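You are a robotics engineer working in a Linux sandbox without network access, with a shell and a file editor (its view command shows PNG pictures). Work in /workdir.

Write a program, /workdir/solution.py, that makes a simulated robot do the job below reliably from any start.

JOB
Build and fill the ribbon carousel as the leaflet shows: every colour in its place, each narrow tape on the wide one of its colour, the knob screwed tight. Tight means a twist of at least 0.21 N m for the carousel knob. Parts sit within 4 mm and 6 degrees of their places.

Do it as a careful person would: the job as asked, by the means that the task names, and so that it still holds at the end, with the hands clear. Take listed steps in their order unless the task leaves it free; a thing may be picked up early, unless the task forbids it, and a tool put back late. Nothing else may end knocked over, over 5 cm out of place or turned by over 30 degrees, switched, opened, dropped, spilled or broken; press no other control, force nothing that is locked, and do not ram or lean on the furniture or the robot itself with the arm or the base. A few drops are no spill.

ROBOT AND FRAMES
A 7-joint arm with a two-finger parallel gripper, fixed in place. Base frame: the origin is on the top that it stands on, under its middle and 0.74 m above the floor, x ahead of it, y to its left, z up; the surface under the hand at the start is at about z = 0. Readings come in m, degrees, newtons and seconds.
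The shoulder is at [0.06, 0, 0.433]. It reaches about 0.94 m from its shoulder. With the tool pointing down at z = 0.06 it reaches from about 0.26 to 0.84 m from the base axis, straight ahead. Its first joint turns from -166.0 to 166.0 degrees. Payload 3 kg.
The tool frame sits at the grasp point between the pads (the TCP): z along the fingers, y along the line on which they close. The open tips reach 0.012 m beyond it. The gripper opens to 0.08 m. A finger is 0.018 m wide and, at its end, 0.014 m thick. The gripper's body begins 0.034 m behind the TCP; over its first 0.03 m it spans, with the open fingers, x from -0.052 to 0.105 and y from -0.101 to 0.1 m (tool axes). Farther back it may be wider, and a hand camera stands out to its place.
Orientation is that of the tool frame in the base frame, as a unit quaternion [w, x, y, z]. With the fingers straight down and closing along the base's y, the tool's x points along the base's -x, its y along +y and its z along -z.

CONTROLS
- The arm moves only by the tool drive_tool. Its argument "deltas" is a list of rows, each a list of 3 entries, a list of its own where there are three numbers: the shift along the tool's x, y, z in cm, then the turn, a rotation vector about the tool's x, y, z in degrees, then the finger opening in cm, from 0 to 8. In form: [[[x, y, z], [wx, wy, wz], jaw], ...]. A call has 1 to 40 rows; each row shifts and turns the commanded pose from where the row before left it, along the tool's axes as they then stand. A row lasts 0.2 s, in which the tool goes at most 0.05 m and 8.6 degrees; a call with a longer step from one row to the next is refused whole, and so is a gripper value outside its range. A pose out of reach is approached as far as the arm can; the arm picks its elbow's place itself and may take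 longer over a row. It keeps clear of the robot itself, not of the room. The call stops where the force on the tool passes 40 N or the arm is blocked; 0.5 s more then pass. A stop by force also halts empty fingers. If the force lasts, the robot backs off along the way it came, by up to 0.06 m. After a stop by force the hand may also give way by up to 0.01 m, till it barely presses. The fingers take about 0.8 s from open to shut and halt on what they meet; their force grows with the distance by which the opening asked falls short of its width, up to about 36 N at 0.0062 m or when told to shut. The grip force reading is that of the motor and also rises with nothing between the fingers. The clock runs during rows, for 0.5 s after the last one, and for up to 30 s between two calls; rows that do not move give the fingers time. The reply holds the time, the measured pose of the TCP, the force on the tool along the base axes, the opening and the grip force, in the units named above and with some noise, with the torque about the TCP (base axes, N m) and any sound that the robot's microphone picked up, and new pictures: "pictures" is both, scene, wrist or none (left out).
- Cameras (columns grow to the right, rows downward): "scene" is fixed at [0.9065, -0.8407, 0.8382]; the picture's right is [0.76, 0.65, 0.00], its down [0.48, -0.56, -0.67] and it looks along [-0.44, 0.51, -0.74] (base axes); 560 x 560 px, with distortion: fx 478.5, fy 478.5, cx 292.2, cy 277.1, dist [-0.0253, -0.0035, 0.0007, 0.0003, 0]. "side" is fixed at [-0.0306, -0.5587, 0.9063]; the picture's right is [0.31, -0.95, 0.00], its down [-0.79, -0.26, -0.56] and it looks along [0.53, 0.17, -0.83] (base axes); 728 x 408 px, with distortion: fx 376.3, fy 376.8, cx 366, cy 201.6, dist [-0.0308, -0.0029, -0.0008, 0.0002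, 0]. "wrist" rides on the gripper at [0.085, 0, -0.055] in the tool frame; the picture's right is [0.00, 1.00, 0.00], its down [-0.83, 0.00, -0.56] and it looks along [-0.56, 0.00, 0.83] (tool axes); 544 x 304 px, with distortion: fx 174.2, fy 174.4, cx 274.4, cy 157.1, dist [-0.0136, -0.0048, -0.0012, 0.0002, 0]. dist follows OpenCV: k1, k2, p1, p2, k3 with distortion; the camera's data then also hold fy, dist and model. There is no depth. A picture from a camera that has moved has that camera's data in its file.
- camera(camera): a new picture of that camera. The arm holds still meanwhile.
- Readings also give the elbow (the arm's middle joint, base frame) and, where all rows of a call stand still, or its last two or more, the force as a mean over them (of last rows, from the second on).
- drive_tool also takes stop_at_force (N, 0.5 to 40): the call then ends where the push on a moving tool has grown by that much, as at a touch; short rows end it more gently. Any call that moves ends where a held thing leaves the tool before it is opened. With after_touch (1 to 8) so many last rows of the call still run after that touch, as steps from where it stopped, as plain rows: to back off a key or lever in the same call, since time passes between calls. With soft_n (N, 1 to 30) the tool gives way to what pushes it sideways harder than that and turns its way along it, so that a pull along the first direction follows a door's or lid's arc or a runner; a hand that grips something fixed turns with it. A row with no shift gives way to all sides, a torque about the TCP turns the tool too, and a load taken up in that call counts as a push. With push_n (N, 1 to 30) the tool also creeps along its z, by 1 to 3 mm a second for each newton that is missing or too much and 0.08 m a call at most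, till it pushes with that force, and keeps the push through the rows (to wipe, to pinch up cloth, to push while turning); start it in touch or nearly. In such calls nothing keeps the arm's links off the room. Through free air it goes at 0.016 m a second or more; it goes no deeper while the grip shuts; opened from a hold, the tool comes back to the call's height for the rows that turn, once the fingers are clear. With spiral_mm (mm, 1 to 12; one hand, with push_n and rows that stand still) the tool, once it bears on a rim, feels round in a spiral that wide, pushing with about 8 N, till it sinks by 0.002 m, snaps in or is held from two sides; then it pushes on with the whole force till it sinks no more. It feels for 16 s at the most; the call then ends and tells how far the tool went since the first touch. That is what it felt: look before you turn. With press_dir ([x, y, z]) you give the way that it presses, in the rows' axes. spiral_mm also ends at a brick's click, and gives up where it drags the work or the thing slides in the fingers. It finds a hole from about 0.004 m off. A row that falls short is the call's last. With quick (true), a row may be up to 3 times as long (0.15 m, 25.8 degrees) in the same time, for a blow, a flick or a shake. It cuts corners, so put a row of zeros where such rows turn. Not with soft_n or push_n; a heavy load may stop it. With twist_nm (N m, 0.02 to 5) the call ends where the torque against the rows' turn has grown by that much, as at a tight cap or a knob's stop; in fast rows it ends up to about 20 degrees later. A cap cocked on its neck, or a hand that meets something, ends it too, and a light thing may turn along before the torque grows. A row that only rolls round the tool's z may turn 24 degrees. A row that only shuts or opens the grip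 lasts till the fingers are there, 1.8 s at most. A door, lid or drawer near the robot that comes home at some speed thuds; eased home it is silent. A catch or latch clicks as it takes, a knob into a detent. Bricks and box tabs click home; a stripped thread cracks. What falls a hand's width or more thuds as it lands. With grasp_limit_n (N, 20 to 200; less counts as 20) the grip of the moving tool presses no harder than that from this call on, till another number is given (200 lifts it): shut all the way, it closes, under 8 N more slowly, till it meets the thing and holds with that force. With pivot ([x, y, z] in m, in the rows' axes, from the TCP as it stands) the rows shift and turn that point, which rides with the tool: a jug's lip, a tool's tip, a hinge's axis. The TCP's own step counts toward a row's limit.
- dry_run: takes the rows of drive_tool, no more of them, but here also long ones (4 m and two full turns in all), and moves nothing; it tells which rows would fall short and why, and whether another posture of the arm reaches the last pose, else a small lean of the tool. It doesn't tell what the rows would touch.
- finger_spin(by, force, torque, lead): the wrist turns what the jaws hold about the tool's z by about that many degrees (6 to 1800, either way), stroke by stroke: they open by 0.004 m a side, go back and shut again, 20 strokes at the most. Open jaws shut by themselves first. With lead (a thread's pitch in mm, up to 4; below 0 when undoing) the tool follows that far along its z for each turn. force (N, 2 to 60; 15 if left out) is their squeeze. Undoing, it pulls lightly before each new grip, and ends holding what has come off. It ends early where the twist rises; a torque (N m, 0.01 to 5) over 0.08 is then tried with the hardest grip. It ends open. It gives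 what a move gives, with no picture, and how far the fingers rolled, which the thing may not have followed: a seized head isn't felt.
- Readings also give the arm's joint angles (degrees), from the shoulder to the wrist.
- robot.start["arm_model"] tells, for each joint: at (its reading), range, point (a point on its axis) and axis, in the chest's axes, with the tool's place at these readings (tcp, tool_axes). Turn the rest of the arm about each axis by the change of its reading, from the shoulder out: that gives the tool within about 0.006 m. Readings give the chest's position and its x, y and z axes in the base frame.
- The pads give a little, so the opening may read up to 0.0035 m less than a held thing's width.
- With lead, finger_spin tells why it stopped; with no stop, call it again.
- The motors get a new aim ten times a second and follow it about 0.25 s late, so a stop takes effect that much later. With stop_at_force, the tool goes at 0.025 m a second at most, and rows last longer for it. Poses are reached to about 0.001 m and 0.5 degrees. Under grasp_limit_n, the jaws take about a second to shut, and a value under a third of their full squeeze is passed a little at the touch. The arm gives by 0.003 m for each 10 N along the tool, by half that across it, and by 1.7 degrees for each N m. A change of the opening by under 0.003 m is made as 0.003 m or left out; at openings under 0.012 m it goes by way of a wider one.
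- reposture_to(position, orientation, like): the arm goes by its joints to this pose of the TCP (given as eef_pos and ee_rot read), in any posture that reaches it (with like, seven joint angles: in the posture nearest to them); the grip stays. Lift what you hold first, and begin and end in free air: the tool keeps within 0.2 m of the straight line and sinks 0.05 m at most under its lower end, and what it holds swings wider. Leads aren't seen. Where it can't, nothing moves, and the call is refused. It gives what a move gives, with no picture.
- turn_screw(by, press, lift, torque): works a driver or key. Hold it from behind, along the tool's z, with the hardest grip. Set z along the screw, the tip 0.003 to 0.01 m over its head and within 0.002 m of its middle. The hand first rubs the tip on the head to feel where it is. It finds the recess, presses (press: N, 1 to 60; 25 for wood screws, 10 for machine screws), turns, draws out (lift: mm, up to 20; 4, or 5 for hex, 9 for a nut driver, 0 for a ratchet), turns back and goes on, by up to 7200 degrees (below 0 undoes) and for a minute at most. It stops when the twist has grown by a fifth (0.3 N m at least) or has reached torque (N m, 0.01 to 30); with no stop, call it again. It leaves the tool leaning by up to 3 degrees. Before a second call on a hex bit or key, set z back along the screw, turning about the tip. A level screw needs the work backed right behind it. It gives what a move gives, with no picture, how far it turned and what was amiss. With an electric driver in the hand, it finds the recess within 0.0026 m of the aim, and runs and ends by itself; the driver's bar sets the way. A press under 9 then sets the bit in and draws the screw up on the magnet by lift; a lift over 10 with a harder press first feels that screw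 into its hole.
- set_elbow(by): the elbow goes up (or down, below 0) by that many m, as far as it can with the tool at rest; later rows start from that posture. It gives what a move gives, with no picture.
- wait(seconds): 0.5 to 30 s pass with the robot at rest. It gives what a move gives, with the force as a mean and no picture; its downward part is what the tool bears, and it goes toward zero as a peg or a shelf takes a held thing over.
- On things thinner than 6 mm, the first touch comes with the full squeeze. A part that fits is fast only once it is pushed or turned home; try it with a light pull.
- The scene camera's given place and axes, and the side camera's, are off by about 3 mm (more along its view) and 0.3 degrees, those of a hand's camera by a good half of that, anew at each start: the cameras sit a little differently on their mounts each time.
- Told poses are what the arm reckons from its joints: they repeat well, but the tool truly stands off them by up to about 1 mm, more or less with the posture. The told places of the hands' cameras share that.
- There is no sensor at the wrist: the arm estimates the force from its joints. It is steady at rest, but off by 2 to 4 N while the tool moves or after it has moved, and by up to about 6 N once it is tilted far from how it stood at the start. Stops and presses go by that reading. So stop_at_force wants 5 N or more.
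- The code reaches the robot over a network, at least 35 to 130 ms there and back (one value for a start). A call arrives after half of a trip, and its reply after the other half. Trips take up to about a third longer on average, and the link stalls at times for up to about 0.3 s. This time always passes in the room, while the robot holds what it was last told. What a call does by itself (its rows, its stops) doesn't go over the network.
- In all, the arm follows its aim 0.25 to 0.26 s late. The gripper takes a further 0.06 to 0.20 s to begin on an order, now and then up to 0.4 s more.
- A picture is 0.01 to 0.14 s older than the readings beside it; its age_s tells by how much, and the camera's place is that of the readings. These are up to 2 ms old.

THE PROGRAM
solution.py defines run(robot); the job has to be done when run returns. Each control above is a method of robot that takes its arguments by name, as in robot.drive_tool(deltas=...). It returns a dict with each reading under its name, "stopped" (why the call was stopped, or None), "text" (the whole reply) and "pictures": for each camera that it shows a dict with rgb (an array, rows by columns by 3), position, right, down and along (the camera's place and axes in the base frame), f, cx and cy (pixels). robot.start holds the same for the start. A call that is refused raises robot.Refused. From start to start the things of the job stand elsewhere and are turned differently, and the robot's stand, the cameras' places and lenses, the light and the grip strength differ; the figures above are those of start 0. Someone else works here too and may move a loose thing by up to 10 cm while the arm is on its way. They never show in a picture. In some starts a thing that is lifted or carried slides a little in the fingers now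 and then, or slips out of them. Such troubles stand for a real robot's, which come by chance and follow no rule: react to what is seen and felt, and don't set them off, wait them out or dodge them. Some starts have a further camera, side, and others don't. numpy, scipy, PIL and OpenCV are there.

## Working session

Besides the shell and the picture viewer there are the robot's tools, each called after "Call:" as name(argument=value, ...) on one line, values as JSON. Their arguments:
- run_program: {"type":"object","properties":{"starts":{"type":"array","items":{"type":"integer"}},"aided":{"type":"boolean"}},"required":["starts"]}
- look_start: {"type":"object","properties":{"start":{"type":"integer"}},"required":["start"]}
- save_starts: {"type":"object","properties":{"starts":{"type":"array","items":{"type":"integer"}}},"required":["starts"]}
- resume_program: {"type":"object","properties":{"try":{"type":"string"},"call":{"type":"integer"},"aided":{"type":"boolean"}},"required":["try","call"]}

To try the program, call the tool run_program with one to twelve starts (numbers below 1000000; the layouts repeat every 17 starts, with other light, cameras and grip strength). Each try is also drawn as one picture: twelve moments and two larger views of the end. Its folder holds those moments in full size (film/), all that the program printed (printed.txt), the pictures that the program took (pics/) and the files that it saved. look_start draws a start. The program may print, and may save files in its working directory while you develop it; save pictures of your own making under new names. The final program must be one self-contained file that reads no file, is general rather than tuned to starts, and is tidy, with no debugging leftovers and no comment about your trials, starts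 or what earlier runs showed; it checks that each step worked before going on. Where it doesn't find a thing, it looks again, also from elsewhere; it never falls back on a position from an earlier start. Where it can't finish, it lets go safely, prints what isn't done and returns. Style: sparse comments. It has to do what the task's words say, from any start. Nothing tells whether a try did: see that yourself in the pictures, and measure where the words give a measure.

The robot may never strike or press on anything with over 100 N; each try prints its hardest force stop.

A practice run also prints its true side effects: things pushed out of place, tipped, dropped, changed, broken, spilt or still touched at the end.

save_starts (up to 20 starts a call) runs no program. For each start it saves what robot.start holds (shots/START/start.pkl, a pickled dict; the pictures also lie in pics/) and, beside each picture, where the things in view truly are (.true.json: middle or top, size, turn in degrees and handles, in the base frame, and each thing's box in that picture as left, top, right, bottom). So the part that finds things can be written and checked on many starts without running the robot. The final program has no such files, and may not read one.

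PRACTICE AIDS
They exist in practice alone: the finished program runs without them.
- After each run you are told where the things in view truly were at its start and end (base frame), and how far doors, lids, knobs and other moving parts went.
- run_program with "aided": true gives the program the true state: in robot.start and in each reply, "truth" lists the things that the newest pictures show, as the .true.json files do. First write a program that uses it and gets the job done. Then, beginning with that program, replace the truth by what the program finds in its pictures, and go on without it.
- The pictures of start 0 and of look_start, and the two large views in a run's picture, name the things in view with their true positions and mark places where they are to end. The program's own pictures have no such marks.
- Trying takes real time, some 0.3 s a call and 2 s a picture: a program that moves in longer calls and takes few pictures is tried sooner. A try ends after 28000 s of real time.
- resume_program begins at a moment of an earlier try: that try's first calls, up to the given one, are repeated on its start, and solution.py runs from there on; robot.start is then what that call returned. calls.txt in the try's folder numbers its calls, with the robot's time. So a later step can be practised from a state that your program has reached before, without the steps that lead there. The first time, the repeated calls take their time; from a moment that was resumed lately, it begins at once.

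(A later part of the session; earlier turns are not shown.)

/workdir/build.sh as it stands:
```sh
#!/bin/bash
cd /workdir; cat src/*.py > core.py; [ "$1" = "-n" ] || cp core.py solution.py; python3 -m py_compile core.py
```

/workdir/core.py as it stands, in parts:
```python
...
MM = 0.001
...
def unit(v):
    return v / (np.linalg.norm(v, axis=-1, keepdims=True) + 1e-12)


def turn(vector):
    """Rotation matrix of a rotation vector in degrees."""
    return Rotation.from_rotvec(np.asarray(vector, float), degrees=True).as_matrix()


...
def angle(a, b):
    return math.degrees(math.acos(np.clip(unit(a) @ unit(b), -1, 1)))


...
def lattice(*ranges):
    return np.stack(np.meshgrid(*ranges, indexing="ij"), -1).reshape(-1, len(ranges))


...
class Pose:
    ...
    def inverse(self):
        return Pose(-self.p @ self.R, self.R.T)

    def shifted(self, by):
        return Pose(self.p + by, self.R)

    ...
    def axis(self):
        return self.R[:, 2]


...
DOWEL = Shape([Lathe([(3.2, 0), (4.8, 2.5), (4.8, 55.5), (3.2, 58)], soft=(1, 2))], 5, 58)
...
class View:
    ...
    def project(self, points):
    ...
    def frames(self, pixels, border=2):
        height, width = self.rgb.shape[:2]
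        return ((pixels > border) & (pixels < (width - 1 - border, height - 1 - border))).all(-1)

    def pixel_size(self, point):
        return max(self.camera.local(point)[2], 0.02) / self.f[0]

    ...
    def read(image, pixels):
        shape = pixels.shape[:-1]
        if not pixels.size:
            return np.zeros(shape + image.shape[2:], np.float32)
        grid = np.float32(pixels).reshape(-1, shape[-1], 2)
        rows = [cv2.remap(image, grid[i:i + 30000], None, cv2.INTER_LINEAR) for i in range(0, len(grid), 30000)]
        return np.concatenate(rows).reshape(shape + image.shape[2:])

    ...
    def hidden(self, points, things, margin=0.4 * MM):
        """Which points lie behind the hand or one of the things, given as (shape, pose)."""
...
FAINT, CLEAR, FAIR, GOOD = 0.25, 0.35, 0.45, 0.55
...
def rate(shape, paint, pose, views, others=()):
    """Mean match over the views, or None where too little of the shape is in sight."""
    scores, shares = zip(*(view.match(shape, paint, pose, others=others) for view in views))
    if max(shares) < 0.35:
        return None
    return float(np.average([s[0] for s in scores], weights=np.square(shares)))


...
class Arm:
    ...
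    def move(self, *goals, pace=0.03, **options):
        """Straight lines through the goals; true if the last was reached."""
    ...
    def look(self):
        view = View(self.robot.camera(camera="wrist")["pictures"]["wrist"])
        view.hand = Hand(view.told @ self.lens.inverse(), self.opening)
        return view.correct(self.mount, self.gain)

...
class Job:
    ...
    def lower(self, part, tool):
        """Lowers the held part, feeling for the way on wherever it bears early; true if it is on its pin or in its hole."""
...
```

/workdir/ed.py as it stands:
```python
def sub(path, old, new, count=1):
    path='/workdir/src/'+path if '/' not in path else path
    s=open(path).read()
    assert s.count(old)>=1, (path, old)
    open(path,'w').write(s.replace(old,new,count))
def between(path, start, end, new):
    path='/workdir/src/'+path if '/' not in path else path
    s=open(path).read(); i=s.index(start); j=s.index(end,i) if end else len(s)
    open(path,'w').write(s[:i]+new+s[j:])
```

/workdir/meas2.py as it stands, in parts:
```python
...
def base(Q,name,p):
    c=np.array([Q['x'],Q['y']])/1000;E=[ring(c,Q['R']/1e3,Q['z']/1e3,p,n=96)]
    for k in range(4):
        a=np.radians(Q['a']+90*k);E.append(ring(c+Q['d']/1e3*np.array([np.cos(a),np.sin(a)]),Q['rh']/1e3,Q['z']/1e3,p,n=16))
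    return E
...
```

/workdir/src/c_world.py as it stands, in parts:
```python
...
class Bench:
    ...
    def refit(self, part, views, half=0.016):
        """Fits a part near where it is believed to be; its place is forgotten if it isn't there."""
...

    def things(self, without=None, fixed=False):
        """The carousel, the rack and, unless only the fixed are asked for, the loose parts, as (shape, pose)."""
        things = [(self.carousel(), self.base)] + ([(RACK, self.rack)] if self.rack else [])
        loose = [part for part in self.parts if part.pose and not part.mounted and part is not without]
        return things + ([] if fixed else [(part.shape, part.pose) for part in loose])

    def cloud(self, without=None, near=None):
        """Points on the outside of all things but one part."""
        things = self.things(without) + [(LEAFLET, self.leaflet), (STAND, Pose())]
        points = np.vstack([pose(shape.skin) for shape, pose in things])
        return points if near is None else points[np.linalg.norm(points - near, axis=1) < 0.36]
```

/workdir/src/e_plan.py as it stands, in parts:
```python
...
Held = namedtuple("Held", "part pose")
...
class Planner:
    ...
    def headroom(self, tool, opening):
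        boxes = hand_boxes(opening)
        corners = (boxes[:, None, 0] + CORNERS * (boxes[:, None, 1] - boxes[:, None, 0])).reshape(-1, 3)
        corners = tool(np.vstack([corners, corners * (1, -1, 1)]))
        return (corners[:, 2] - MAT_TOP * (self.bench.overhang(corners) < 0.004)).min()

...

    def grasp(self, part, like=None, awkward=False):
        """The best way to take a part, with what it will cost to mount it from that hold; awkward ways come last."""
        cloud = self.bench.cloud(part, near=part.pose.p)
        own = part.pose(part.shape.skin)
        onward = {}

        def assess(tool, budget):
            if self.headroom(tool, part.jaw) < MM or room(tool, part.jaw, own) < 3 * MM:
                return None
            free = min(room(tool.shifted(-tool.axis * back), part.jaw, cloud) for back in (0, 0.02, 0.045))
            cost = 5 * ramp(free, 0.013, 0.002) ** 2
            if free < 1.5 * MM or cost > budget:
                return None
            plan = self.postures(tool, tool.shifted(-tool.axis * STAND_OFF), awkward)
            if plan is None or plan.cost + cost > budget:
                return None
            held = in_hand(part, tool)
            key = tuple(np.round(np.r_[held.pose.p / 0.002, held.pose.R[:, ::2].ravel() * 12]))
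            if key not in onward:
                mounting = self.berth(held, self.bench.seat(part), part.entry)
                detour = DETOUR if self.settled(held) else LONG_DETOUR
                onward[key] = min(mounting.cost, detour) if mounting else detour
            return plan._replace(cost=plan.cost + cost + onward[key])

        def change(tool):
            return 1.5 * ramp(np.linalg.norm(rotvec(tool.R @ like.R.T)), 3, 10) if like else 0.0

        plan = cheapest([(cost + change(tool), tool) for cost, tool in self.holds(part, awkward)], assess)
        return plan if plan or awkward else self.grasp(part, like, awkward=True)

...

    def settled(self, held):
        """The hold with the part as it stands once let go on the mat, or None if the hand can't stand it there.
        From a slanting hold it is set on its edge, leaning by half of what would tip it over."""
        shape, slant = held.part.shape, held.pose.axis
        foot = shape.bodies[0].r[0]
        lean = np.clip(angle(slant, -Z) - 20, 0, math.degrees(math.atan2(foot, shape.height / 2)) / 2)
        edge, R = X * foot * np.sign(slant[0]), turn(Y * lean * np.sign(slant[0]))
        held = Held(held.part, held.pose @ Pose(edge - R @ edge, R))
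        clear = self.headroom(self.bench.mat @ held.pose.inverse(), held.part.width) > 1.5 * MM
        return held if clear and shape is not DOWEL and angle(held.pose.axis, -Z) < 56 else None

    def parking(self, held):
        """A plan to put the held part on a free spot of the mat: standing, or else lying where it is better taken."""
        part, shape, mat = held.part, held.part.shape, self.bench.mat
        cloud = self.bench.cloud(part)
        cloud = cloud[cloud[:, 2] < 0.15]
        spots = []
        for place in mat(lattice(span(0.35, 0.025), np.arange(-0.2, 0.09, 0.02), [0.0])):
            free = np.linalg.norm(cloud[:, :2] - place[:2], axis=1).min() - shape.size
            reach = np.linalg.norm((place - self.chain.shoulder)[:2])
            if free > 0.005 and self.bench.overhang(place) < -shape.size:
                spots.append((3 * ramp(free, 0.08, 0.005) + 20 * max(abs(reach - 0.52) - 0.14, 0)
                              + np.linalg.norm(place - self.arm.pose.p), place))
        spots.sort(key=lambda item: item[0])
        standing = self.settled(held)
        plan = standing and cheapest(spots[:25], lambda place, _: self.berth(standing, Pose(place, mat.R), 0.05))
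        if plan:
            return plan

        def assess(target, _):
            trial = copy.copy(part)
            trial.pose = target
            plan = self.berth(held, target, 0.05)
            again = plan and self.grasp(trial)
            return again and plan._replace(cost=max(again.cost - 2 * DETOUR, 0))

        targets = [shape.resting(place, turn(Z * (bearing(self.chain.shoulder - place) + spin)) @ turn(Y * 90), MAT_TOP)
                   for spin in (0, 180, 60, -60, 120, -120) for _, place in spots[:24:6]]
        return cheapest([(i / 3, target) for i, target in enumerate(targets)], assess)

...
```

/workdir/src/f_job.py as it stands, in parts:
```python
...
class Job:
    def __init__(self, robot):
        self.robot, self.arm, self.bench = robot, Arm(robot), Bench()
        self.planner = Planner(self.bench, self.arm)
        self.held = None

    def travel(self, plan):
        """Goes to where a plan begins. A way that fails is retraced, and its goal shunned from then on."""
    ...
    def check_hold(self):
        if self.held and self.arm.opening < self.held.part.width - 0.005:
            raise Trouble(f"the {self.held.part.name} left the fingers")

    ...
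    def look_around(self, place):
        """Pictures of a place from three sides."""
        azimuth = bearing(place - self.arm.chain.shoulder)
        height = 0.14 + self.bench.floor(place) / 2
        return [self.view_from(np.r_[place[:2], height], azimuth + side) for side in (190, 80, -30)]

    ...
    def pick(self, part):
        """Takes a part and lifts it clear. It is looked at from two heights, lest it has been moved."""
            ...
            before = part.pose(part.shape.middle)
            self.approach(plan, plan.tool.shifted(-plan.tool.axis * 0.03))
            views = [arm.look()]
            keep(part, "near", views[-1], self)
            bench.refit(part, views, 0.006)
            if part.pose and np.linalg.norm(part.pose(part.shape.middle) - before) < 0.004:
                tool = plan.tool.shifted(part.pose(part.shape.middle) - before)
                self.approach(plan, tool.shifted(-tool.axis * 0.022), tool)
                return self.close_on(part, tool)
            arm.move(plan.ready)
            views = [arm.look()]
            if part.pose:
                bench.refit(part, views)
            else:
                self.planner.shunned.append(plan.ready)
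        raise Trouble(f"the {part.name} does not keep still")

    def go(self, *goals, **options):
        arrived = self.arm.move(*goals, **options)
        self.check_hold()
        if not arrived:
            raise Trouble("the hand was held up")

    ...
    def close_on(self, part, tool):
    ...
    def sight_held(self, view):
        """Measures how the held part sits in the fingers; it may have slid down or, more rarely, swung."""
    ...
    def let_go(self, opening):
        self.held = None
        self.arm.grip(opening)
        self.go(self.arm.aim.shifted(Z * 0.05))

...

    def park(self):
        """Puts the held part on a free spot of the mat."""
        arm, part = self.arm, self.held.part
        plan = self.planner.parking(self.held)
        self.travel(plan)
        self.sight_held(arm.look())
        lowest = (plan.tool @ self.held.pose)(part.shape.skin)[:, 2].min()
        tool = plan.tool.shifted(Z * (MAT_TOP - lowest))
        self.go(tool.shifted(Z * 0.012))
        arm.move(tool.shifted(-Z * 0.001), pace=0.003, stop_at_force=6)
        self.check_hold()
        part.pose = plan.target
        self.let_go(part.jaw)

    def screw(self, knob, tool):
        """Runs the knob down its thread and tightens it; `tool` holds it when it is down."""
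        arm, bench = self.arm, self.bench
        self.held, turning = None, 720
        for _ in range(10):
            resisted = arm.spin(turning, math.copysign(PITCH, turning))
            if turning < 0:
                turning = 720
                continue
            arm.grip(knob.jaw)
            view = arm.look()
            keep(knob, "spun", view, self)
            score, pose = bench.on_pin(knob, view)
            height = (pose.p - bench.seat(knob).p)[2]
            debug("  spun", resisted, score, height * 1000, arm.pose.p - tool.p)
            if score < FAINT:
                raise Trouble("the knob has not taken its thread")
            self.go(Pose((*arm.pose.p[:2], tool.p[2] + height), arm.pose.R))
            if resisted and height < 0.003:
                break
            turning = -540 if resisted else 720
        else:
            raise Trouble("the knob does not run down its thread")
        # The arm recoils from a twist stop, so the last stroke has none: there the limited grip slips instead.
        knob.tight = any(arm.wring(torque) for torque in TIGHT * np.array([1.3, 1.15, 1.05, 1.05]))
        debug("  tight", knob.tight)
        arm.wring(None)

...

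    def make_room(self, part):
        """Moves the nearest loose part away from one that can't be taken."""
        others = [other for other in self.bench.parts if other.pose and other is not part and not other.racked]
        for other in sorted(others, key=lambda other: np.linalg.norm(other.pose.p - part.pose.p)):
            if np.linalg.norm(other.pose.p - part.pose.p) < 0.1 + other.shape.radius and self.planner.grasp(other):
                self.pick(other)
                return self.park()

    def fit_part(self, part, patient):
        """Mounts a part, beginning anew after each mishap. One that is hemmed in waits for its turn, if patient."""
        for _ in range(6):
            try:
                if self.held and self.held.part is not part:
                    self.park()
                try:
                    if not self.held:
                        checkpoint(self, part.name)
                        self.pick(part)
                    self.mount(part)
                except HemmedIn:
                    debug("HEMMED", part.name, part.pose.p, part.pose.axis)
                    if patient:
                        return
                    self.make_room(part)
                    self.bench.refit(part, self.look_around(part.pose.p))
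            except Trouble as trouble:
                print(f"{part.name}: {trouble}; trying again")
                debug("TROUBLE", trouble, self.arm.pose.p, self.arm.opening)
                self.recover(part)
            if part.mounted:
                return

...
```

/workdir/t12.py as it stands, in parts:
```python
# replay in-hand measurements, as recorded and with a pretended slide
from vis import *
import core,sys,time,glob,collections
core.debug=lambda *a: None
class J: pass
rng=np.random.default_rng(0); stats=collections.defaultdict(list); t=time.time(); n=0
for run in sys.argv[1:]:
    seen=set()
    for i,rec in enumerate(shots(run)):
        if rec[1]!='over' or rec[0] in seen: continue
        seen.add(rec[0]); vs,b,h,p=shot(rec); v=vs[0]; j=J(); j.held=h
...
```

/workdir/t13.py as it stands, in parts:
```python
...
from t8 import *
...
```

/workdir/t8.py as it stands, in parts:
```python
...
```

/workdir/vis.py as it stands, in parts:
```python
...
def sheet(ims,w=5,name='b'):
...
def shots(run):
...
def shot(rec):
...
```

```bash
cd /workdir && python3 - <<'E'
from ed import *
between('e_plan.py','    def settled(self, held):','    def parking(self, held):','''    def settled(self, held):
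        """The hold with the part as it stands once let go on the mat, or None if the hand can't stand it there.
        From a slanting hold it may be set on its edge, leaning by up to half of what would tip it over."""
        shape, side = held.part.shape, np.sign(held.pose.axis[0])
        foot = shape.bodies[0].r[0]
        most = math.degrees(math.atan2(foot, shape.height / 2)) / 2
        for lean in np.clip(angle(held.pose.axis, -Z) - 20, 0, most) * np.array([1, 0.5, 0]):
            edge, R = X * foot * side, turn(Y * lean * side)
            pose = held.pose @ Pose(edge - R @ edge, R)
            clear = self.headroom(self.bench.mat @ pose.inverse(), held.part.width) > MM
            if clear and shape is not DOWEL and angle(pose.axis, -Z) < 56:
                return Held(held.part, pose)
        return None

''')
sub('e_plan.py','return plan._replace(cost=plan.cost + cost + onward[key])','return plan._replace(cost=plan.cost + cost + onward[key], target=part.pose)')
sub('f_job.py','        self.held = None\n\n    def travel','        self.held = self.origin = None\n\n    def travel')
sub('f_job.py','''                return self.close_on(part, tool)''','''                self.origin = plan._replace(tool=tool, target=part.pose)
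                return self.close_on(part, tool)''')
sub('e_plan.py',' + onward[key], target=part.pose)',' + onward[key])')
between('f_job.py','    def park(self):','    def screw(self','''    def park(self):
        """Puts the held part on a free spot of the mat, or else back where it was."""
        arm, part = self.arm, self.held.part
        plan = self.planner.parking(self.held) or self.origin
        self.travel(plan)
        self.sight_held(arm.look())
        floor, lowest = (pose(part.shape.skin)[:, 2].min() for pose in (plan.target, plan.tool @ self.held.pose))
        tool = plan.tool.shifted(Z * (floor - lowest))
        self.go(tool.shifted(Z * 0.02))
        arm.move(tool.shifted(-Z * 0.001), pace=0.003, stop_at_force=6)
        self.check_hold()
        part.pose = plan.target
        self.let_go(part.jaw)

''')
between('f_job.py','    def make_room(self, part):','    def fit_part(','''    def make_room(self, part):
        """Moves a neighbour away from a part, if it is the neighbours that keep the hand from it; true if so."""
        gaps = {other: np.linalg.norm(other.pose.p - part.pose.p) - other.shape.radius
                for other in self.bench.parts if other.pose and other is not part and not (other.racked or other.mounted)}
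        others = sorted((other for other in gaps if gaps[other] < 0.1), key=gaps.get)
        if others and self.planner.grasp(part, despite=others):
            for other in filter(self.planner.grasp, others):
                self.pick(other)
                self.park()
                return True
        return False

''')
sub('f_job.py','''                    self.make_room(part)
                    self.bench.refit(part, self.look_around(part.pose.p))
''','''                    if not self.make_room(part):
                        self.doubt(part)
''')
sub('f_job.py','''    def fit_part(self, part, patient):''','''    def doubt(self, part):
        """Looks well at a part that can't be taken; unless it is plain to see, it is sought anew."""
        bench, views = self.bench, self.look_around(part.pose.p)
        bench.refit(part, views)
        if part.pose and not part.racked and (rate(part.shape, part.paint, part.pose, views, bench.things(part)) or 0) < GOOD:
            bench.blanks.append((part.shape, part.last))
            part.pose = None

    def fit_part(self, part, patient):''')
sub('e_plan.py','def grasp(self, part, like=None, awkward=False):','def grasp(self, part, like=None, despite=(), awkward=False):')
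sub('e_plan.py','''        cloud = self.bench.cloud(part, near=part.pose.p)
        own''','''        cloud = self.bench.cloud(part, *despite, near=part.pose.p)
        own''')
sub('e_plan.py','self.grasp(part, like, awkward=True)','self.grasp(part, like, despite, awkward=True)')
sub('c_world.py','def things(self, without=None, fixed=False):','def things(self, *without, fixed=False):')
sub('c_world.py','and part is not without]','and part not in without]')
sub('c_world.py','''    def cloud(self, without=None, near=None):
        """Points on the outside of all things but one part."""
        things = self.things(without) +''','''    def cloud(self, *without, near=None):
        """Points on the outside of all things but the given parts."""
        things = self.things(*without) +''')
E
./build.sh -n; python3 t11.py 023_start30 022_start13 022_start16 022_start1 022_start3
```

```text
023_start30 7 dowel 1 0.67 next 0.32 [ 0.588 -0.251  0.035] 91 None 5s
023_start30 23 dowel 1 0.64 next 0.28 [ 0.589 -0.25   0.035] 90 None 3s
022_start13 20 dowel 2 0.39 next 0.34 [ 0.467 -0.426  0.03 ] 90 None 4s
022_start13 23 dowel 3 0.68 next 0.40 [ 0.521 -0.352  0.059] 0 None 3s
022_start13 36 dowel 3 0.74 next 0.54 [ 0.521 -0.352  0.059] 0 None 3s
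022_start16 3 dowel 1 0.58 next 0.38 [0.431 0.307 0.013] 90 None 3s
022_start16 6 dowel 2 0.65 next 0.60 [0.43  0.307 0.013] 89 None 3s
022_start16 13 dowel 4 0.65 next 0.55 [0.351 0.444 0.06 ] 0 None 3s
022_start1 3 dowel 1 0.57 next 0.47 [ 0.367 -0.43   0.038] 0 None 2s
022_start1 10 dowel 2 0.44 next 0.33 [ 0.428 -0.412  0.038] 0 None 4s
022_start1 13 dowel 3 0.51 next 0.37 [ 0.462 -0.367  0.013] 89 None 5s
022_start1 16 dowel 4 0.52 next 0.50 [ 0.428 -0.413  0.038] 0 None 4s
022_start3 3 dowel 1 0.53 next 0.37 [ 0.53  -0.028  0.038] 0 None 5s
022_start3 10 dowel 2 0.64 next 0.35 [0.542 0.017 0.038] 0 None 3s
022_start3 17 dowel 4 0.57 next 0.31 [0.542 0.018 0.038] 0 None 3s
022_start3 28 dowel 4 0.65 next 0.31 [0.542 0.018 0.038] 0 None 3s
022_start3 29 dowel 4 0.44 next 0.30 [ 0.581 -0.028  0.038] 12 None 5s
```

View /workdir/view/b.png

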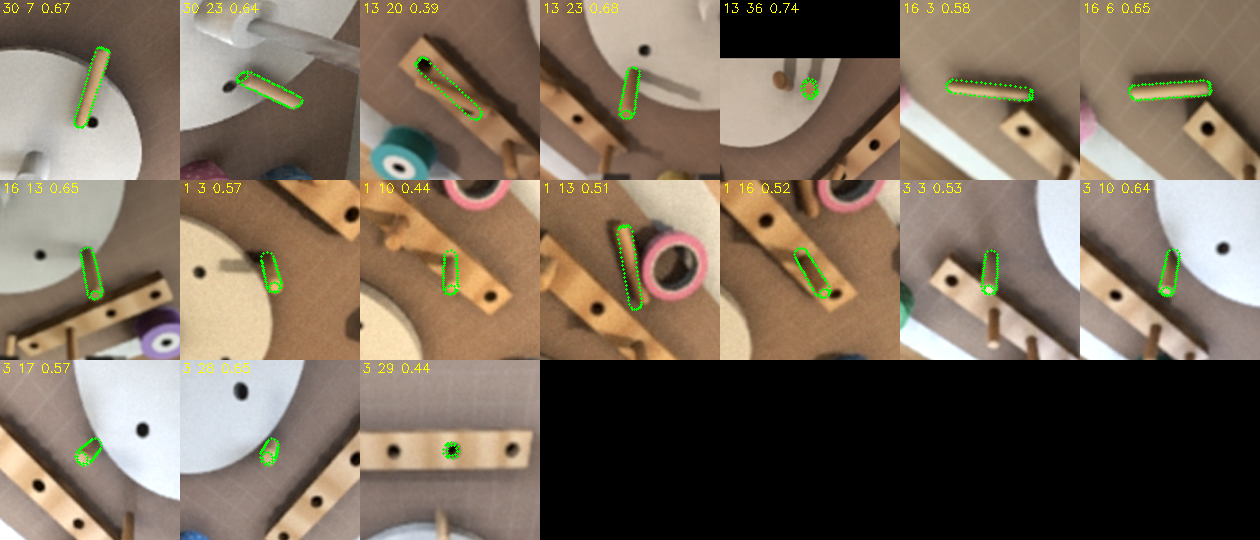

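```bash
cd /workdir && ./build.sh
```

```text
(no output)
```

Call:
run_program(starts=[30,33,18,20,32,17])

```text
start 30: the program ran to its end; ended at 739 s after 359 calls; force stops 0; side effects: none; picture: runs/024_start30/film.png
truly, at the start (base frame, m): spool dowel middle [0.442, -0.428, 0.038], turned 0.0 degrees; ribbon spool middle [0.36, -0.218, 0.022], turned 0.0 degrees; spool dowel middle [0.487, -0.428, 0.038], turned 0.0 degrees; ribbon spool middle [0.67, -0.503, 0.02], turned -104.0 degrees; spool dowel middle [0.532, -0.428, 0.038], turned 0.0 degrees; ribbon spool middle [0.774, -0.322, 0.022], turned 23.0 degrees; spool dowel middle [0.577, -0.428, 0.038], turned 0.0 degrees; ribbon spool middle [0.482, -0.504, 0.019], turned -1.0 degrees; carousel deck middle [0.22, -0.253, 0.035], turned 0.0 degrees; wide washi tape roll middle [0.686, -0.309, 0.022], turned -30.0 degrees; narrow washi tape roll middle [0.381, -0.501, 0.014], turned -60.0 degrees; wide washi tape roll middle [0.274, -0.487, 0.022], turned -67.0 degrees; narrow washi tape roll middle [0.748, -0.233, 0.017], turned -91.0 degrees; wide washi tape roll middle [0.854, -0.285, 0.022], turned 83.0 degrees; narrow washi tape roll middle [0.676, -0.411, 0.017], turned 48.0 degrees; wide washi tape roll middle [0.359, -0.324, 0.022], turned 120.0 degrees
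truly, at the end (base frame, m): spool dowel middle [0.571, -0.275, 0.044], turned 92.0 degrees; ribbon spool middle [0.572, -0.275, 0.044], turned 172.0 degrees; spool dowel middle [0.51, -0.212, 0.044], turned 178.0 degrees; ribbon spool middle [0.51, -0.212, 0.044], turned -165.0 degrees; spool dowel middle [0.447, -0.273, 0.044], turned 7.0 degrees; ribbon spool middle [0.446, -0.273, 0.044], turned -38.0 degrees; spool dowel middle [0.508, -0.336, 0.044], turned 126.0 degrees; ribbon spool middle [0.509, -0.336, 0.044], turned 38.0 degrees; carousel deck middle [0.509, -0.274, 0.088], turned 0.0 degrees; wide washi tape roll middle [0.548, -0.236, 0.082], turned -80.0 degrees; narrow washi tape roll middle [0.548, -0.236, 0.102], turned -73.0 degrees; wide washi tape roll middle [0.472, -0.236, 0.081], turned -128.0 degrees; narrow washi tape roll middle [0.472, -0.236, 0.101], turned -161.0 degrees; wide washi tape roll middle [0.471, -0.312, 0.081], turned 171.0 degrees; narrow washi tape roll middle [0.472, -0.312, 0.101], turned -54.0 degrees; wide washi tape roll middle [0.547, -0.312, 0.082], turned 170.0 degrees
The carousel is built and its knob is tight.

start 33: the program ran to its end; ended at 752 s after 364 calls; force stops 0; side effects: none; picture: runs/024_start33/film.png
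truly, at the start (base frame, m): spool dowel middle [0.428, 0.342, 0.038], turned 90.0 degrees; ribbon spool middle [0.218, 0.26, 0.022], turned 90.0 degrees; spool dowel middle [0.428, 0.387, 0.038], turned 90.0 degrees; ribbon spool middle [0.484, 0.467, 0.022], turned 174.0 degrees; spool dowel middle [0.428, 0.432, 0.038], turned 90.0 degrees; ribbon spool middle [0.483, 0.589, 0.022], turned 105.0 degrees; spool dowel middle [0.428, 0.477, 0.038], turned 90.0 degrees; ribbon spool middle [0.296, 0.255, 0.022], turned -32.0 degrees; carousel deck middle [0.253, 0.12, 0.035], turned 90.0 degrees; wide washi tape roll middle [0.452, 0.727, 0.022], turned 88.0 degrees; narrow washi tape roll middle [0.504, 0.26, 0.014], turned 169.0 degrees; wide washi tape roll middle [0.405, 0.033, 0.022], turned 125.0 degrees; narrow washi tape roll middle [0.157, 0.758, 0.015], turned -85.0 degrees; wide washi tape roll middle [0.325, 0.673, 0.022], turned -150.0 degrees; narrow washi tape roll middle [0.217, 0.624, 0.017], turned 17.0 degrees; wide washi tape roll middle [0.314, 0.797, 0.02], turned -16.0 degrees
truly, at the end (base frame, m): spool dowel middle [0.273, 0.472, 0.044], turned 99.0 degrees; ribbon spool middle [0.273, 0.472, 0.044], turned 71.0 degrees; spool dowel middle [0.211, 0.41, 0.044], turned -94.0 degrees; ribbon spool middle [0.211, 0.409, 0.044], turned 45.0 degrees; spool dowel middle [0.273, 0.348, 0.044], turned 89.0 degrees; ribbon spool middle [0.274, 0.348, 0.044], turned 26.0 degrees; spool dowel middle [0.336, 0.41, 0.044], turned -143.0 degrees; ribbon spool middle [0.336, 0.411, 0.044], turned -21.0 degrees; carousel deck middle [0.273, 0.41, 0.088], turned 89.0 degrees; wide washi tape roll middle [0.235, 0.45, 0.081], turned -61.0 degrees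; narrow washi tape roll middle [0.235, 0.45, 0.101], turned 156.0 degrees; wide washi tape roll middle [0.235, 0.373, 0.082], turned -156.0 degrees; narrow washi tape roll middle [0.235, 0.373, 0.101], turned 73.0 degrees; wide washi tape roll middle [0.311, 0.372, 0.082], turned -122.0 degrees; narrow washi tape roll middle [0.31, 0.372, 0.102], turned -105.0 degrees; wide washi tape roll middle [0.312, 0.447, 0.081], turned 169.0 degrees
The carousel is built and its knob is tight.

start 18: the program ran to its end; ended at 761 s after 383 calls; force stops 0; side effects: none; picture: runs/024_start18/film.png
truly, at the start (base frame, m): spool dowel middle [0.428, -0.458, 0.038], turned 90.0 degrees; ribbon spool middle [0.218, -0.54, 0.022], turned 90.0 degrees; spool dowel middle [0.428, -0.413, 0.038], turned 90.0 degrees; ribbon spool middle [0.308, -0.24, 0.022], turned 90.0 degrees; spool dowel middle [0.428, -0.368, 0.038], turned 90.0 degrees; ribbon spool middle [0.228, -0.213, 0.022], turned -37.0 degrees; spool dowel middle [0.428, -0.323, 0.038], turned 90.0 degrees; ribbon spool middle [0.507, -0.506, 0.019], turned -66.0 degrees; carousel deck middle [0.253, -0.68, 0.035], turned 90.0 degrees; wide washi tape roll middle [0.483, -0.181, 0.022], turned -120.0 degrees; narrow washi tape roll middle [0.485, -0.386, 0.017], turned 142.0 degrees; wide washi tape roll middle [0.383, -0.566, 0.022], turned 175.0 degrees; narrow washi tape roll middle [0.374, -0.04, 0.017], turned -162.0 degrees; wide washi tape roll middle [0.479, -0.088, 0.022], turned 151.0 degrees; narrow washi tape roll middle [0.337, -0.167, 0.017], turned 131.0 degrees; wide washi tape roll middle [0.429, -0.262, 0.022], turned -113.0 degrees
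truly, at the end (base frame, m): spool dowel middle [0.273, -0.328, 0.044], turned -99.0 degrees; ribbon spool middle [0.272, -0.328, 0.044], turned 10.0 degrees; spool dowel middle [0.21, -0.39, 0.044], turned 94.0 degrees; ribbon spool middle [0.209, -0.39, 0.044], turned 20.0 degrees; spool dowel middle [0.272, -0.452, 0.044], turned -169.0 degrees; ribbon spool middle [0.272, -0.453, 0.044], turned -167.0 degrees; spool dowel middle [0.334, -0.39, 0.044], turned -80.0 degrees; ribbon spool middle [0.335, -0.39, 0.044], turned -97.0 degrees; carousel deck middle [0.273, -0.39, 0.088], turned 90.0 degrees; wide washi tape roll middle [0.235, -0.353, 0.081], turned 70.0 degrees; narrow washi tape roll middle [0.235, -0.353, 0.101], turned 73.0 degrees; wide washi tape roll middle [0.235, -0.429, 0.081], turned -175.0 degrees; narrow washi tape roll middle [0.234, -0.429, 0.101], turned -22.0 degrees; wide washi tape roll middle [0.311, -0.428, 0.082], turned -19.0 degrees; narrow washi tape roll middle [0.312, -0.428, 0.102], turned 72.0 degrees; wide washi tape roll middle [0.311, -0.352, 0.081], turned 89.0 degrees
The carousel is built and its knob is tight.

start 20: the program ran to its end; ended at 769 s after 359 calls; force stops 0; side effects: none; picture: runs/024_start20/film.png
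truly, at the start (base frame, m): spool dowel middle [0.545, -0.06, 0.038], turned 45.0 degrees; ribbon spool middle [0.355, -0.007, 0.022], turned -144.0 degrees; spool dowel middle [0.577, -0.029, 0.038], turned 45.0 degrees; ribbon spool middle [0.781, 0.089, 0.022], turned 113.0 degrees; spool dowel middle [0.608, 0.003, 0.038], turned 45.0 degrees; ribbon spool middle [0.579, 0.197, 0.022], turned -124.0 degrees; spool dowel middle [0.64, 0.035, 0.038], turned 45.0 degrees; ribbon spool middle [0.68, 0.0, 0.022], turned -162.0 degrees; carousel deck middle [0.264, -0.094, 0.035], turned 45.0 degrees; wide washi tape roll middle [0.706, 0.294, 0.022], turned -4.0 degrees; narrow washi tape roll middle [0.496, -0.165, 0.017], turned -89.0 degrees; wide washi tape roll middle [0.442, -0.108, 0.022], turned 71.0 degrees; narrow washi tape roll middle [0.65, 0.435, 0.014], turned 122.0 degrees; wide washi tape roll middle [0.559, 0.284, 0.022], turned -66.0 degrees; narrow washi tape roll middle [0.737, 0.202, 0.017], turned -93.0 degrees; wide washi tape roll middle [0.567, -0.122, 0.022], turned -61.0 degrees
truly, at the end (base frame, m): spool dowel middle [0.526, 0.14, 0.044], turned 137.0 degrees; ribbon spool middle [0.526, 0.141, 0.044], turned -148.0 degrees; spool dowel middle [0.438, 0.139, 0.044], turned -130.0 degrees; ribbon spool middle [0.438, 0.139, 0.044], turned -41.0 degrees; spool dowel middle [0.44, 0.051, 0.044], turned 58.0 degrees; ribbon spool middle [0.44, 0.051, 0.044], turned -128.0 degrees; spool dowel middle [0.528, 0.053, 0.044], turned 153.0 degrees; ribbon spool middle [0.528, 0.053, 0.044], turned -177.0 degrees; carousel deck middle [0.484, 0.096, 0.088], turned 138.0 degrees; wide washi tape roll middle [0.481, 0.151, 0.081], turned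 -176.0 degrees; narrow washi tape roll middle [0.481, 0.15, 0.101], turned -140.0 degrees; wide washi tape roll middle [0.431, 0.093, 0.081], turned -31.0 degrees; narrow washi tape roll middle [0.43, 0.094, 0.101], turned 143.0 degrees; wide washi tape roll middle [0.486, 0.043, 0.081], turned -79.0 degrees; narrow washi tape roll middle [0.486, 0.043, 0.101], turned -146.0 degrees; wide washi tape roll middle [0.538, 0.099, 0.081], turned 106.0 degrees
The carousel is built and its knob is tight.

start 32: the program ran to its end; ended at 763 s after 367 calls; force stops 0; side effects: none; picture: runs/024_start32/film.png
truly, at the start (base frame, m): spool dowel middle [0.58, -0.025, 0.038], turned 45.0 degrees; ribbon spool middle [0.374, 0.073, 0.022], turned 178.0 degrees; spool dowel middle [0.612, 0.007, 0.038], turned 45.0 degrees; ribbon spool middle [0.591, 0.286, 0.022], turned 48.0 degrees; spool dowel middle [0.644, 0.039, 0.038], turned 45.0 degrees; ribbon spool middle [0.629, 0.419, 0.019], turned 126.0 degrees; spool dowel middle [0.676, 0.07, 0.038], turned 45.0 degrees; ribbon spool middle [0.415, -0.233, 0.022], turned 59.0 degrees; carousel deck middle [0.299, -0.059, 0.035], turned 45.0 degrees; wide washi tape roll middle [0.783, 0.345, 0.022], turned -70.0 degrees; narrow washi tape roll middle [0.423, 0.001, 0.017], turned -154.0 degrees; wide washi tape roll middle [0.484, -0.176, 0.022], turned 17.0 degrees; narrow washi tape roll middle [0.731, 0.222, 0.017], turned 130.0 degrees; wide washi tape roll middle [0.807, 0.249, 0.022], turned 93.0 degrees; narrow washi tape roll middle [0.622, -0.048, 0.017], turned 122.0 degrees; wide washi tape roll middle [0.563, -0.112, 0.022], turned -13.0 degrees
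truly, at the end (base frame, m): spool dowel middle [0.562, 0.176, 0.044], turned 60.0 degrees; ribbon spool middle [0.562, 0.176, 0.044], turned -177.0 degrees; spool dowel middle [0.475, 0.176, 0.044], turned -131.0 degrees; ribbon spool middle [0.475, 0.176, 0.044], turned -107.0 degrees; spool dowel middle [0.475, 0.089, 0.044], turned 59.0 degrees; ribbon spool middle [0.475, 0.089, 0.044], turned 9.0 degrees; spool dowel middle [0.562, 0.089, 0.044], turned 149.0 degrees; ribbon spool middle [0.562, 0.088, 0.044], turned 154.0 degrees; carousel deck middle [0.519, 0.133, 0.088], turned 44.0 degrees; wide washi tape roll middle [0.52, 0.186, 0.081], turned -147.0 degrees; narrow washi tape roll middle [0.52, 0.186, 0.101], turned 130.0 degrees; wide washi tape roll middle [0.466, 0.134, 0.081], turned 61.0 degrees; narrow washi tape roll middle [0.466, 0.134, 0.101], turned 63.0 degrees; wide washi tape roll middle [0.518, 0.079, 0.082], turned 176.0 degrees; narrow washi tape roll middle [0.517, 0.079, 0.102], turned 75.0 degrees; wide washi tape roll middle [0.573, 0.131, 0.082], turned 171.0 degrees
The carousel is built and its knob is tight.

start 17: the program ran to its end; ended at 784 s after 377 calls; force stops 0; side effects: none; picture: runs/024_start17/film.png
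truly, at the start (base frame, m): spool dowel middle [0.392, -0.478, 0.038], turned 0.0 degrees; ribbon spool middle [0.31, -0.268, 0.022], turned 0.0 degrees; spool dowel middle [0.437, -0.478, 0.038], turned 0.0 degrees; ribbon spool middle [0.591, -0.438, 0.022], turned -89.0 degrees; spool dowel middle [0.482, -0.478, 0.038], turned 0.0 degrees; ribbon spool middle [0.61, -0.268, 0.022], turned 0.0 degrees; spool dowel middle [0.527, -0.478, 0.038], turned 0.0 degrees; ribbon spool middle [0.31, -0.358, 0.022], turned 0.0 degrees; carousel deck middle [0.17, -0.303, 0.035], turned 0.0 degrees; wide washi tape roll middle [0.708, -0.362, 0.022], turned 95.0 degrees; narrow washi tape roll middle [0.336, -0.547, 0.015], turned 96.0 degrees; wide washi tape roll middle [0.151, -0.467, 0.022], turned 151.0 degrees; narrow washi tape roll middle [0.854, -0.263, 0.013], turned 19.0 degrees; wide washi tape roll middle [0.69, -0.241, 0.022], turned -79.0 degrees; narrow washi tape roll middle [0.785, -0.204, 0.014], turned 4.0 degrees; wide washi tape roll middle [0.755, -0.479, 0.022], turned 29.0 degrees
truly, at the end (base frame, m): spool dowel middle [0.522, -0.324, 0.044], turned 11.0 degrees; ribbon spool middle [0.522, -0.323, 0.044], turned -109.0 degrees; spool dowel middle [0.461, -0.262, 0.044], turned -178.0 degrees; ribbon spool middle [0.46, -0.262, 0.044], turned 122.0 degrees; spool dowel middle [0.398, -0.323, 0.044], turned 4.0 degrees; ribbon spool middle [0.399, -0.325, 0.044], turned -31.0 degrees; spool dowel middle [0.46, -0.386, 0.044], turned 129.0 degrees; ribbon spool middle [0.459, -0.386, 0.044], turned 29.0 degrees; carousel deck middle [0.461, -0.324, 0.088], turned 89.0 degrees; wide washi tape roll middle [0.498, -0.286, 0.081], turned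 64.0 degrees; narrow washi tape roll middle [0.499, -0.285, 0.101], turned -54.0 degrees; wide washi tape roll middle [0.423, -0.285, 0.081], turned 102.0 degrees; narrow washi tape roll middle [0.423, -0.286, 0.101], turned 49.0 degrees; wide washi tape roll middle [0.422, -0.361, 0.082], turned -90.0 degrees; narrow washi tape roll middle [0.422, -0.361, 0.102], turned -4.0 degrees; wide washi tape roll middle [0.499, -0.362, 0.082], turned 138.0 degrees
The carousel is built and its knob is tight.
```

```bash
cd /workdir && cp -r src /tmp/src_024 && cat > odd.py <<'E'
# unusual events in logs
import sys,re,ast,glob,numpy as np
for f in sorted(glob.glob(f'runs/{sys.argv[1]}*/log.txt')):
    part=''; out=[]
    for l in open(f):
        l=l.rstrip()
        if l.startswith('=='): part=l[3:].split(' call')[0]
        v=re.findall(r'\[[^\[\]]*\]',l); w=l.split()
        try: big=lambda k,t: np.abs(ast.literal_eval(v[k])).max()>t
        except: pass
        if w and (w[0] in('TROUBLE','HEMMED','FORCE40','SHORT','refused','DROP') or w[0]=='base' and (big(0,3) or float(w[1])<.3 and part!='deck') or w[0]=='held' and (big(0,2.5) or big(1,4) or float(w[1])<.4)
           or w[0]=='spot' and (big(0,6) or float(l.split('[')[0].split()[-1])<.42) or w[0]=='after' and (float(w[1])<.4 or big(0,2.5)) or w[0]=='rack' and (float(w[1])<.42 or v and big(0,4)) or w[0]=='tight' and w[1]!='True'): out.append(f'   {part}: {l.strip()[:130]}')
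    print(f[5:-8]); print('\n'.join(out[:int(sys.argv[2]) if len(sys.argv)>2 else 12]))
E
python3 odd.py 024; python3 odd.py 023_start32 6; grep calibrated runs/02[34]_start32/log.txt | cut -c1-140; python3 - <<'E'
import cv2,numpy as np
im=cv2.imread('/workdir/runs/024_start32/film.png'); print(im.shape)
E
```

```text
024_start17
   narrow blue tape: spot narrow blue tape 0.471 [-6.82, 1.88, 2.87] [0.8433, -0.2608, 0.0088] 18.762
   narrow blue tape: spot narrow blue tape 0.563 [7.28, -1.85, -2.96] [0.8506, -0.2626, 0.0058] 16.323
   sleeve: after 0.294 [-0.42, -0.09, 1.14] 0.216
024_start18
   sleeve: spot sleeve 0.077 [23.56, -19.71, 11.79] [0.4461, -0.1875, 0.0202] 90.762
024_start20

024_start30

024_start32
   wide green tape: spot knob 0.335 [0.01, 1.13, 0.06] [0.4596, -0.0882, 0.009] 0.01
024_start33

023_start32
   dowel 1: rack 0.41 [-0.08, -0.3, 0.63]
   dowel 2: rack 0.397 [-0.3087, -0.4531, 0.4803]
   deck: TROUBLE the deck left the fingers [0.3593, -0.0515, 0.1362] 0.0
   knob: base 0.638 [-4.17, -0.99, 0.0] -0.312
   knob: base 0.643 [-4.42, -2.13, 0.0] -0.154
   knob: base 0.632 [-5.66, -3.42, 0.0] 0.157
runs/023_start32/log.txt:calibrated [-0.85, 0.89, -1.28] [-0.1854, 0.0631, 0.0639] [0.518, 0.1322, 0.009] [5.27, 0.84, -0.0] [0.71, 0.68, 0.
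runs/024_start32/log.txt:calibrated [-0.8, 0.56, -1.31] [-0.2429, 0.0506, 0.0418] [0.518, 0.1322, 0.009] [5.22, 0.84, -0.0] [0.71, 0.66, 0.7
(1000, 1280, 3)
```

```bash
cd /workdir && grep -B5 -E 'base 0.6.. \[-[45]' runs/023_start32/log.txt | grep -v '^route\|berth' | cut -c1-100 | head -16; grep -v '^route' runs/024_start18/log.txt | sed -n '/== sleeve/,/== knob/p' | cut -c1-120 | head -14; python3 - <<'E'
import cv2,numpy as np,glob
ims=[]
for s in (30,33,18,20,32,17):
    im=cv2.imread(f'/workdir/runs/024_start{s}/film.png'); 
    print(sorted(glob.glob(f'/workdir/runs/024_start{s}/film/*'))[-2:]) if s==30 else 0
    ims.append(im[600:1000])
cv2.imwrite('/workdir/view/b.png',ims[0])
E
```

```text
  spiral stopped in row 2: it sank and bears again, or is held from two sides; the commanded pose is
  gap [-1.25, 1.1, 8.8] 8.5
  held 0.64 [-0.1411, 0.0024, 0.0295] [-0.0, 0.55, 0.0]
  base 0.638 [-4.17, -0.99, 0.0] -0.312
--
  force 34.1
  closed 0.03 0.031 [0.39, -0.0, 24.23]
  held 0.636 [0.06, -0.13, 0.12] [0.0, 0.37, -0.0]
  base 0.643 [-4.42, -2.13, 0.0] -0.154
--
  force 33.7
  closed 0.03 0.031 [-0.33, 0.0, 24.55]
  held 0.609 [0.36, -0.11, -0.01] [-0.0, 0.75, 0.0]
  base 0.632 [-5.66, -3.42, 0.0] 0.157
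--
  gap [0.04, 1.03, 8.56] 8.5
== sleeve call 302 t 501.6
 grasp sleeve 0.584 [0.0, 0.0, -1.0] -150.0
  spot sleeve 0.826 [-0.4701, -0.7144, 0.0367] [0.4225, -0.1678, 0.0084] 0.033
 grasp sleeve 0.513 [-0.0, 0.0, -1.0] -150.0
  spot sleeve 0.077 [23.56, -19.71, 11.79] [0.4461, -0.1875, 0.0202] 90.762
 grasp sleeve 0.632 [-0.0, -0.0, -1.0] -150.0
  spot sleeve 0.817 [0.09, -0.08, -0.0] [0.3499, -0.2016, 0.0089] 0.048
 grasp sleeve 0.596 [-0.0, -0.0, -1.0] -150.0
  spot sleeve 0.461 [-0.21, 0.38, -0.04] [0.3497, -0.2012, 0.0088] 0.036
  force 24.7
  closed 0.021 0.022 [-0.43, 0.0, 23.87]
 berth 0.58 -179.416
  held 0.608 [-0.91, -0.0, -0.17] [0.01, -0.02, 0.0]
  base 0.638 [0.1, -0.63, 0.0] 0.112
['/workdir/runs/024_start30/film/10_540s.png', '/workdir/runs/024_start30/film/11_739s.png']
```

View /workdir/view/b.png

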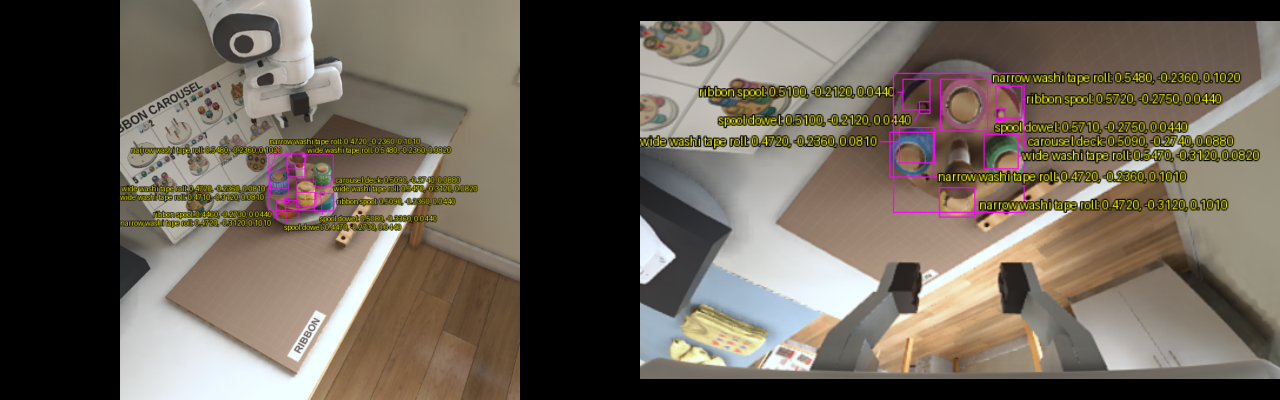

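```bash
cd /workdir && cat > colours.py <<'E'
# leaflet's top view and the built carousel, both as the reader sees them
from vis import *
import glob,sys
top=[];bot=[]
for d in sorted(glob.glob(f'runs/{sys.argv[1]}*')):
    r=shots(d[5:]); vs,_,_,_=shot(r[0]); b=shot(r[1])[1]
    def ortho(v,pts): return np.uint8(np.clip(v.read(v.rgb*v.gain*1.25,v.project(pts)),0,255))
    g=lattice(np.linspace(-.19,-.295,150),np.linspace(.045,.16,150),[0.]).reshape(150,150,3)[...,[1,0,2]]
    P=b.leaflet(g); allv=[shot(x)[0][0] for x in r[1:40:2]]+vs
    v=min([v for v in allv if v.frames(v.project(P)).all() and not v.hidden(P[::15,::15].reshape(-1,3),b.things(fixed=True)).any()] or vs,key=lambda v:v.pixel_size(P[75,75])/abs(unit(v.camera.p-P[75,75])@b.leaflet.axis))
    top.append(ortho(v,P))
    ims=[]
    for nm,z in (('red spool',.047),('sleeve',.1)):
        rec=[x for x in r if x[0]==nm and x[1]=='after'][-1]; (v,),bb,_,_=shot(rec)
        ims.append(ortho(v,bb.base(lattice(np.linspace(.1,-.1,150),np.linspace(-.1,.1,150),[z]).reshape(150,150,3)[...,[1,0,2]])))
    top[-1]=np.vstack([top[-1]]+ims); cv2.putText(top[-1],d[14:],(2,12),0,.45,(255,0,0),1)
sheet(top,len(top))
E
python3 colours.py 024; python3 - <<'E'
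import glob,collections,numpy as np
S=collections.defaultdict(list)
for f in sorted(glob.glob('/workdir/runs/02[134]*/log.txt')+glob.glob('/workdir/runs/019*/log.txt')):
    for l in open(f):
        w=l.split()
        if w[0]=='==': part=w[2] if w[2] in('spool',) else w[1]
        if w[0] in('after','spun'): S[part,w[0]].append(float(w[1 if w[0]=='after' else 2]))
        if w[0] in('base','held'): S[part,w[0]].append(float(w[1]))
for k in sorted(S,key=lambda k:k[::-1]): print(k,len(S[k]),np.sort(S[k])[:4],np.median(S[k]).round(2))
E
```

```text
('deck', 'after') 19 [0.498 0.511 0.518 0.534] 0.57
('dowel', 'after') 80 [0.146 0.444 0.504 0.526] 0.73
('knob', 'after') 14 [0.425 0.449 0.465 0.487] 0.54
('narrow', 'after') 68 [0.579 0.59  0.597 0.608] 0.69
('sleeve', 'after') 16 [0.294 0.63  0.656 0.668] 0.72
('spool', 'after') 76 [0.698 0.701 0.714 0.735] 0.86
('wide', 'after') 71 [0.706 0.707 0.718 0.721] 0.8
('deck', 'base') 19 [0.097 0.102 0.119 0.12 ] 0.14
('dowel', 'base') 162 [0.563 0.572 0.595 0.6  ] 0.72
('knob', 'base') 111 [0.558 0.56  0.563 0.564] 0.64
('narrow', 'base') 136 [0.425 0.453 0.47  0.485] 0.58
('sleeve', 'base') 32 [0.476 0.565 0.586 0.59 ] 0.63
('spool', 'base') 170 [0.493 0.508 0.509 0.514] 0.66
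('wide', 'base') 143 [0.456 0.479 0.485 0.495] 0.58
('deck', 'held') 19 [0.528 0.537 0.573 0.578] 0.61
('dowel', 'held') 83 [0.633 0.657 0.659 0.661] 0.73
('knob', 'held') 127 [0.454 0.498 0.533 0.548] 0.67
('narrow', 'held') 68 [0.493 0.505 0.53  0.551] 0.64
('sleeve', 'held') 17 [0.498 0.573 0.585 0.597] 0.65
('spool', 'held') 101 [0.693 0.693 0.697 0.7  ] 0.79
('wide', 'held') 72 [0.65  0.675 0.69  0.692] 0.75
('knob', 'spun') 57 [0.476 0.488 0.504 0.521] 0.59
```

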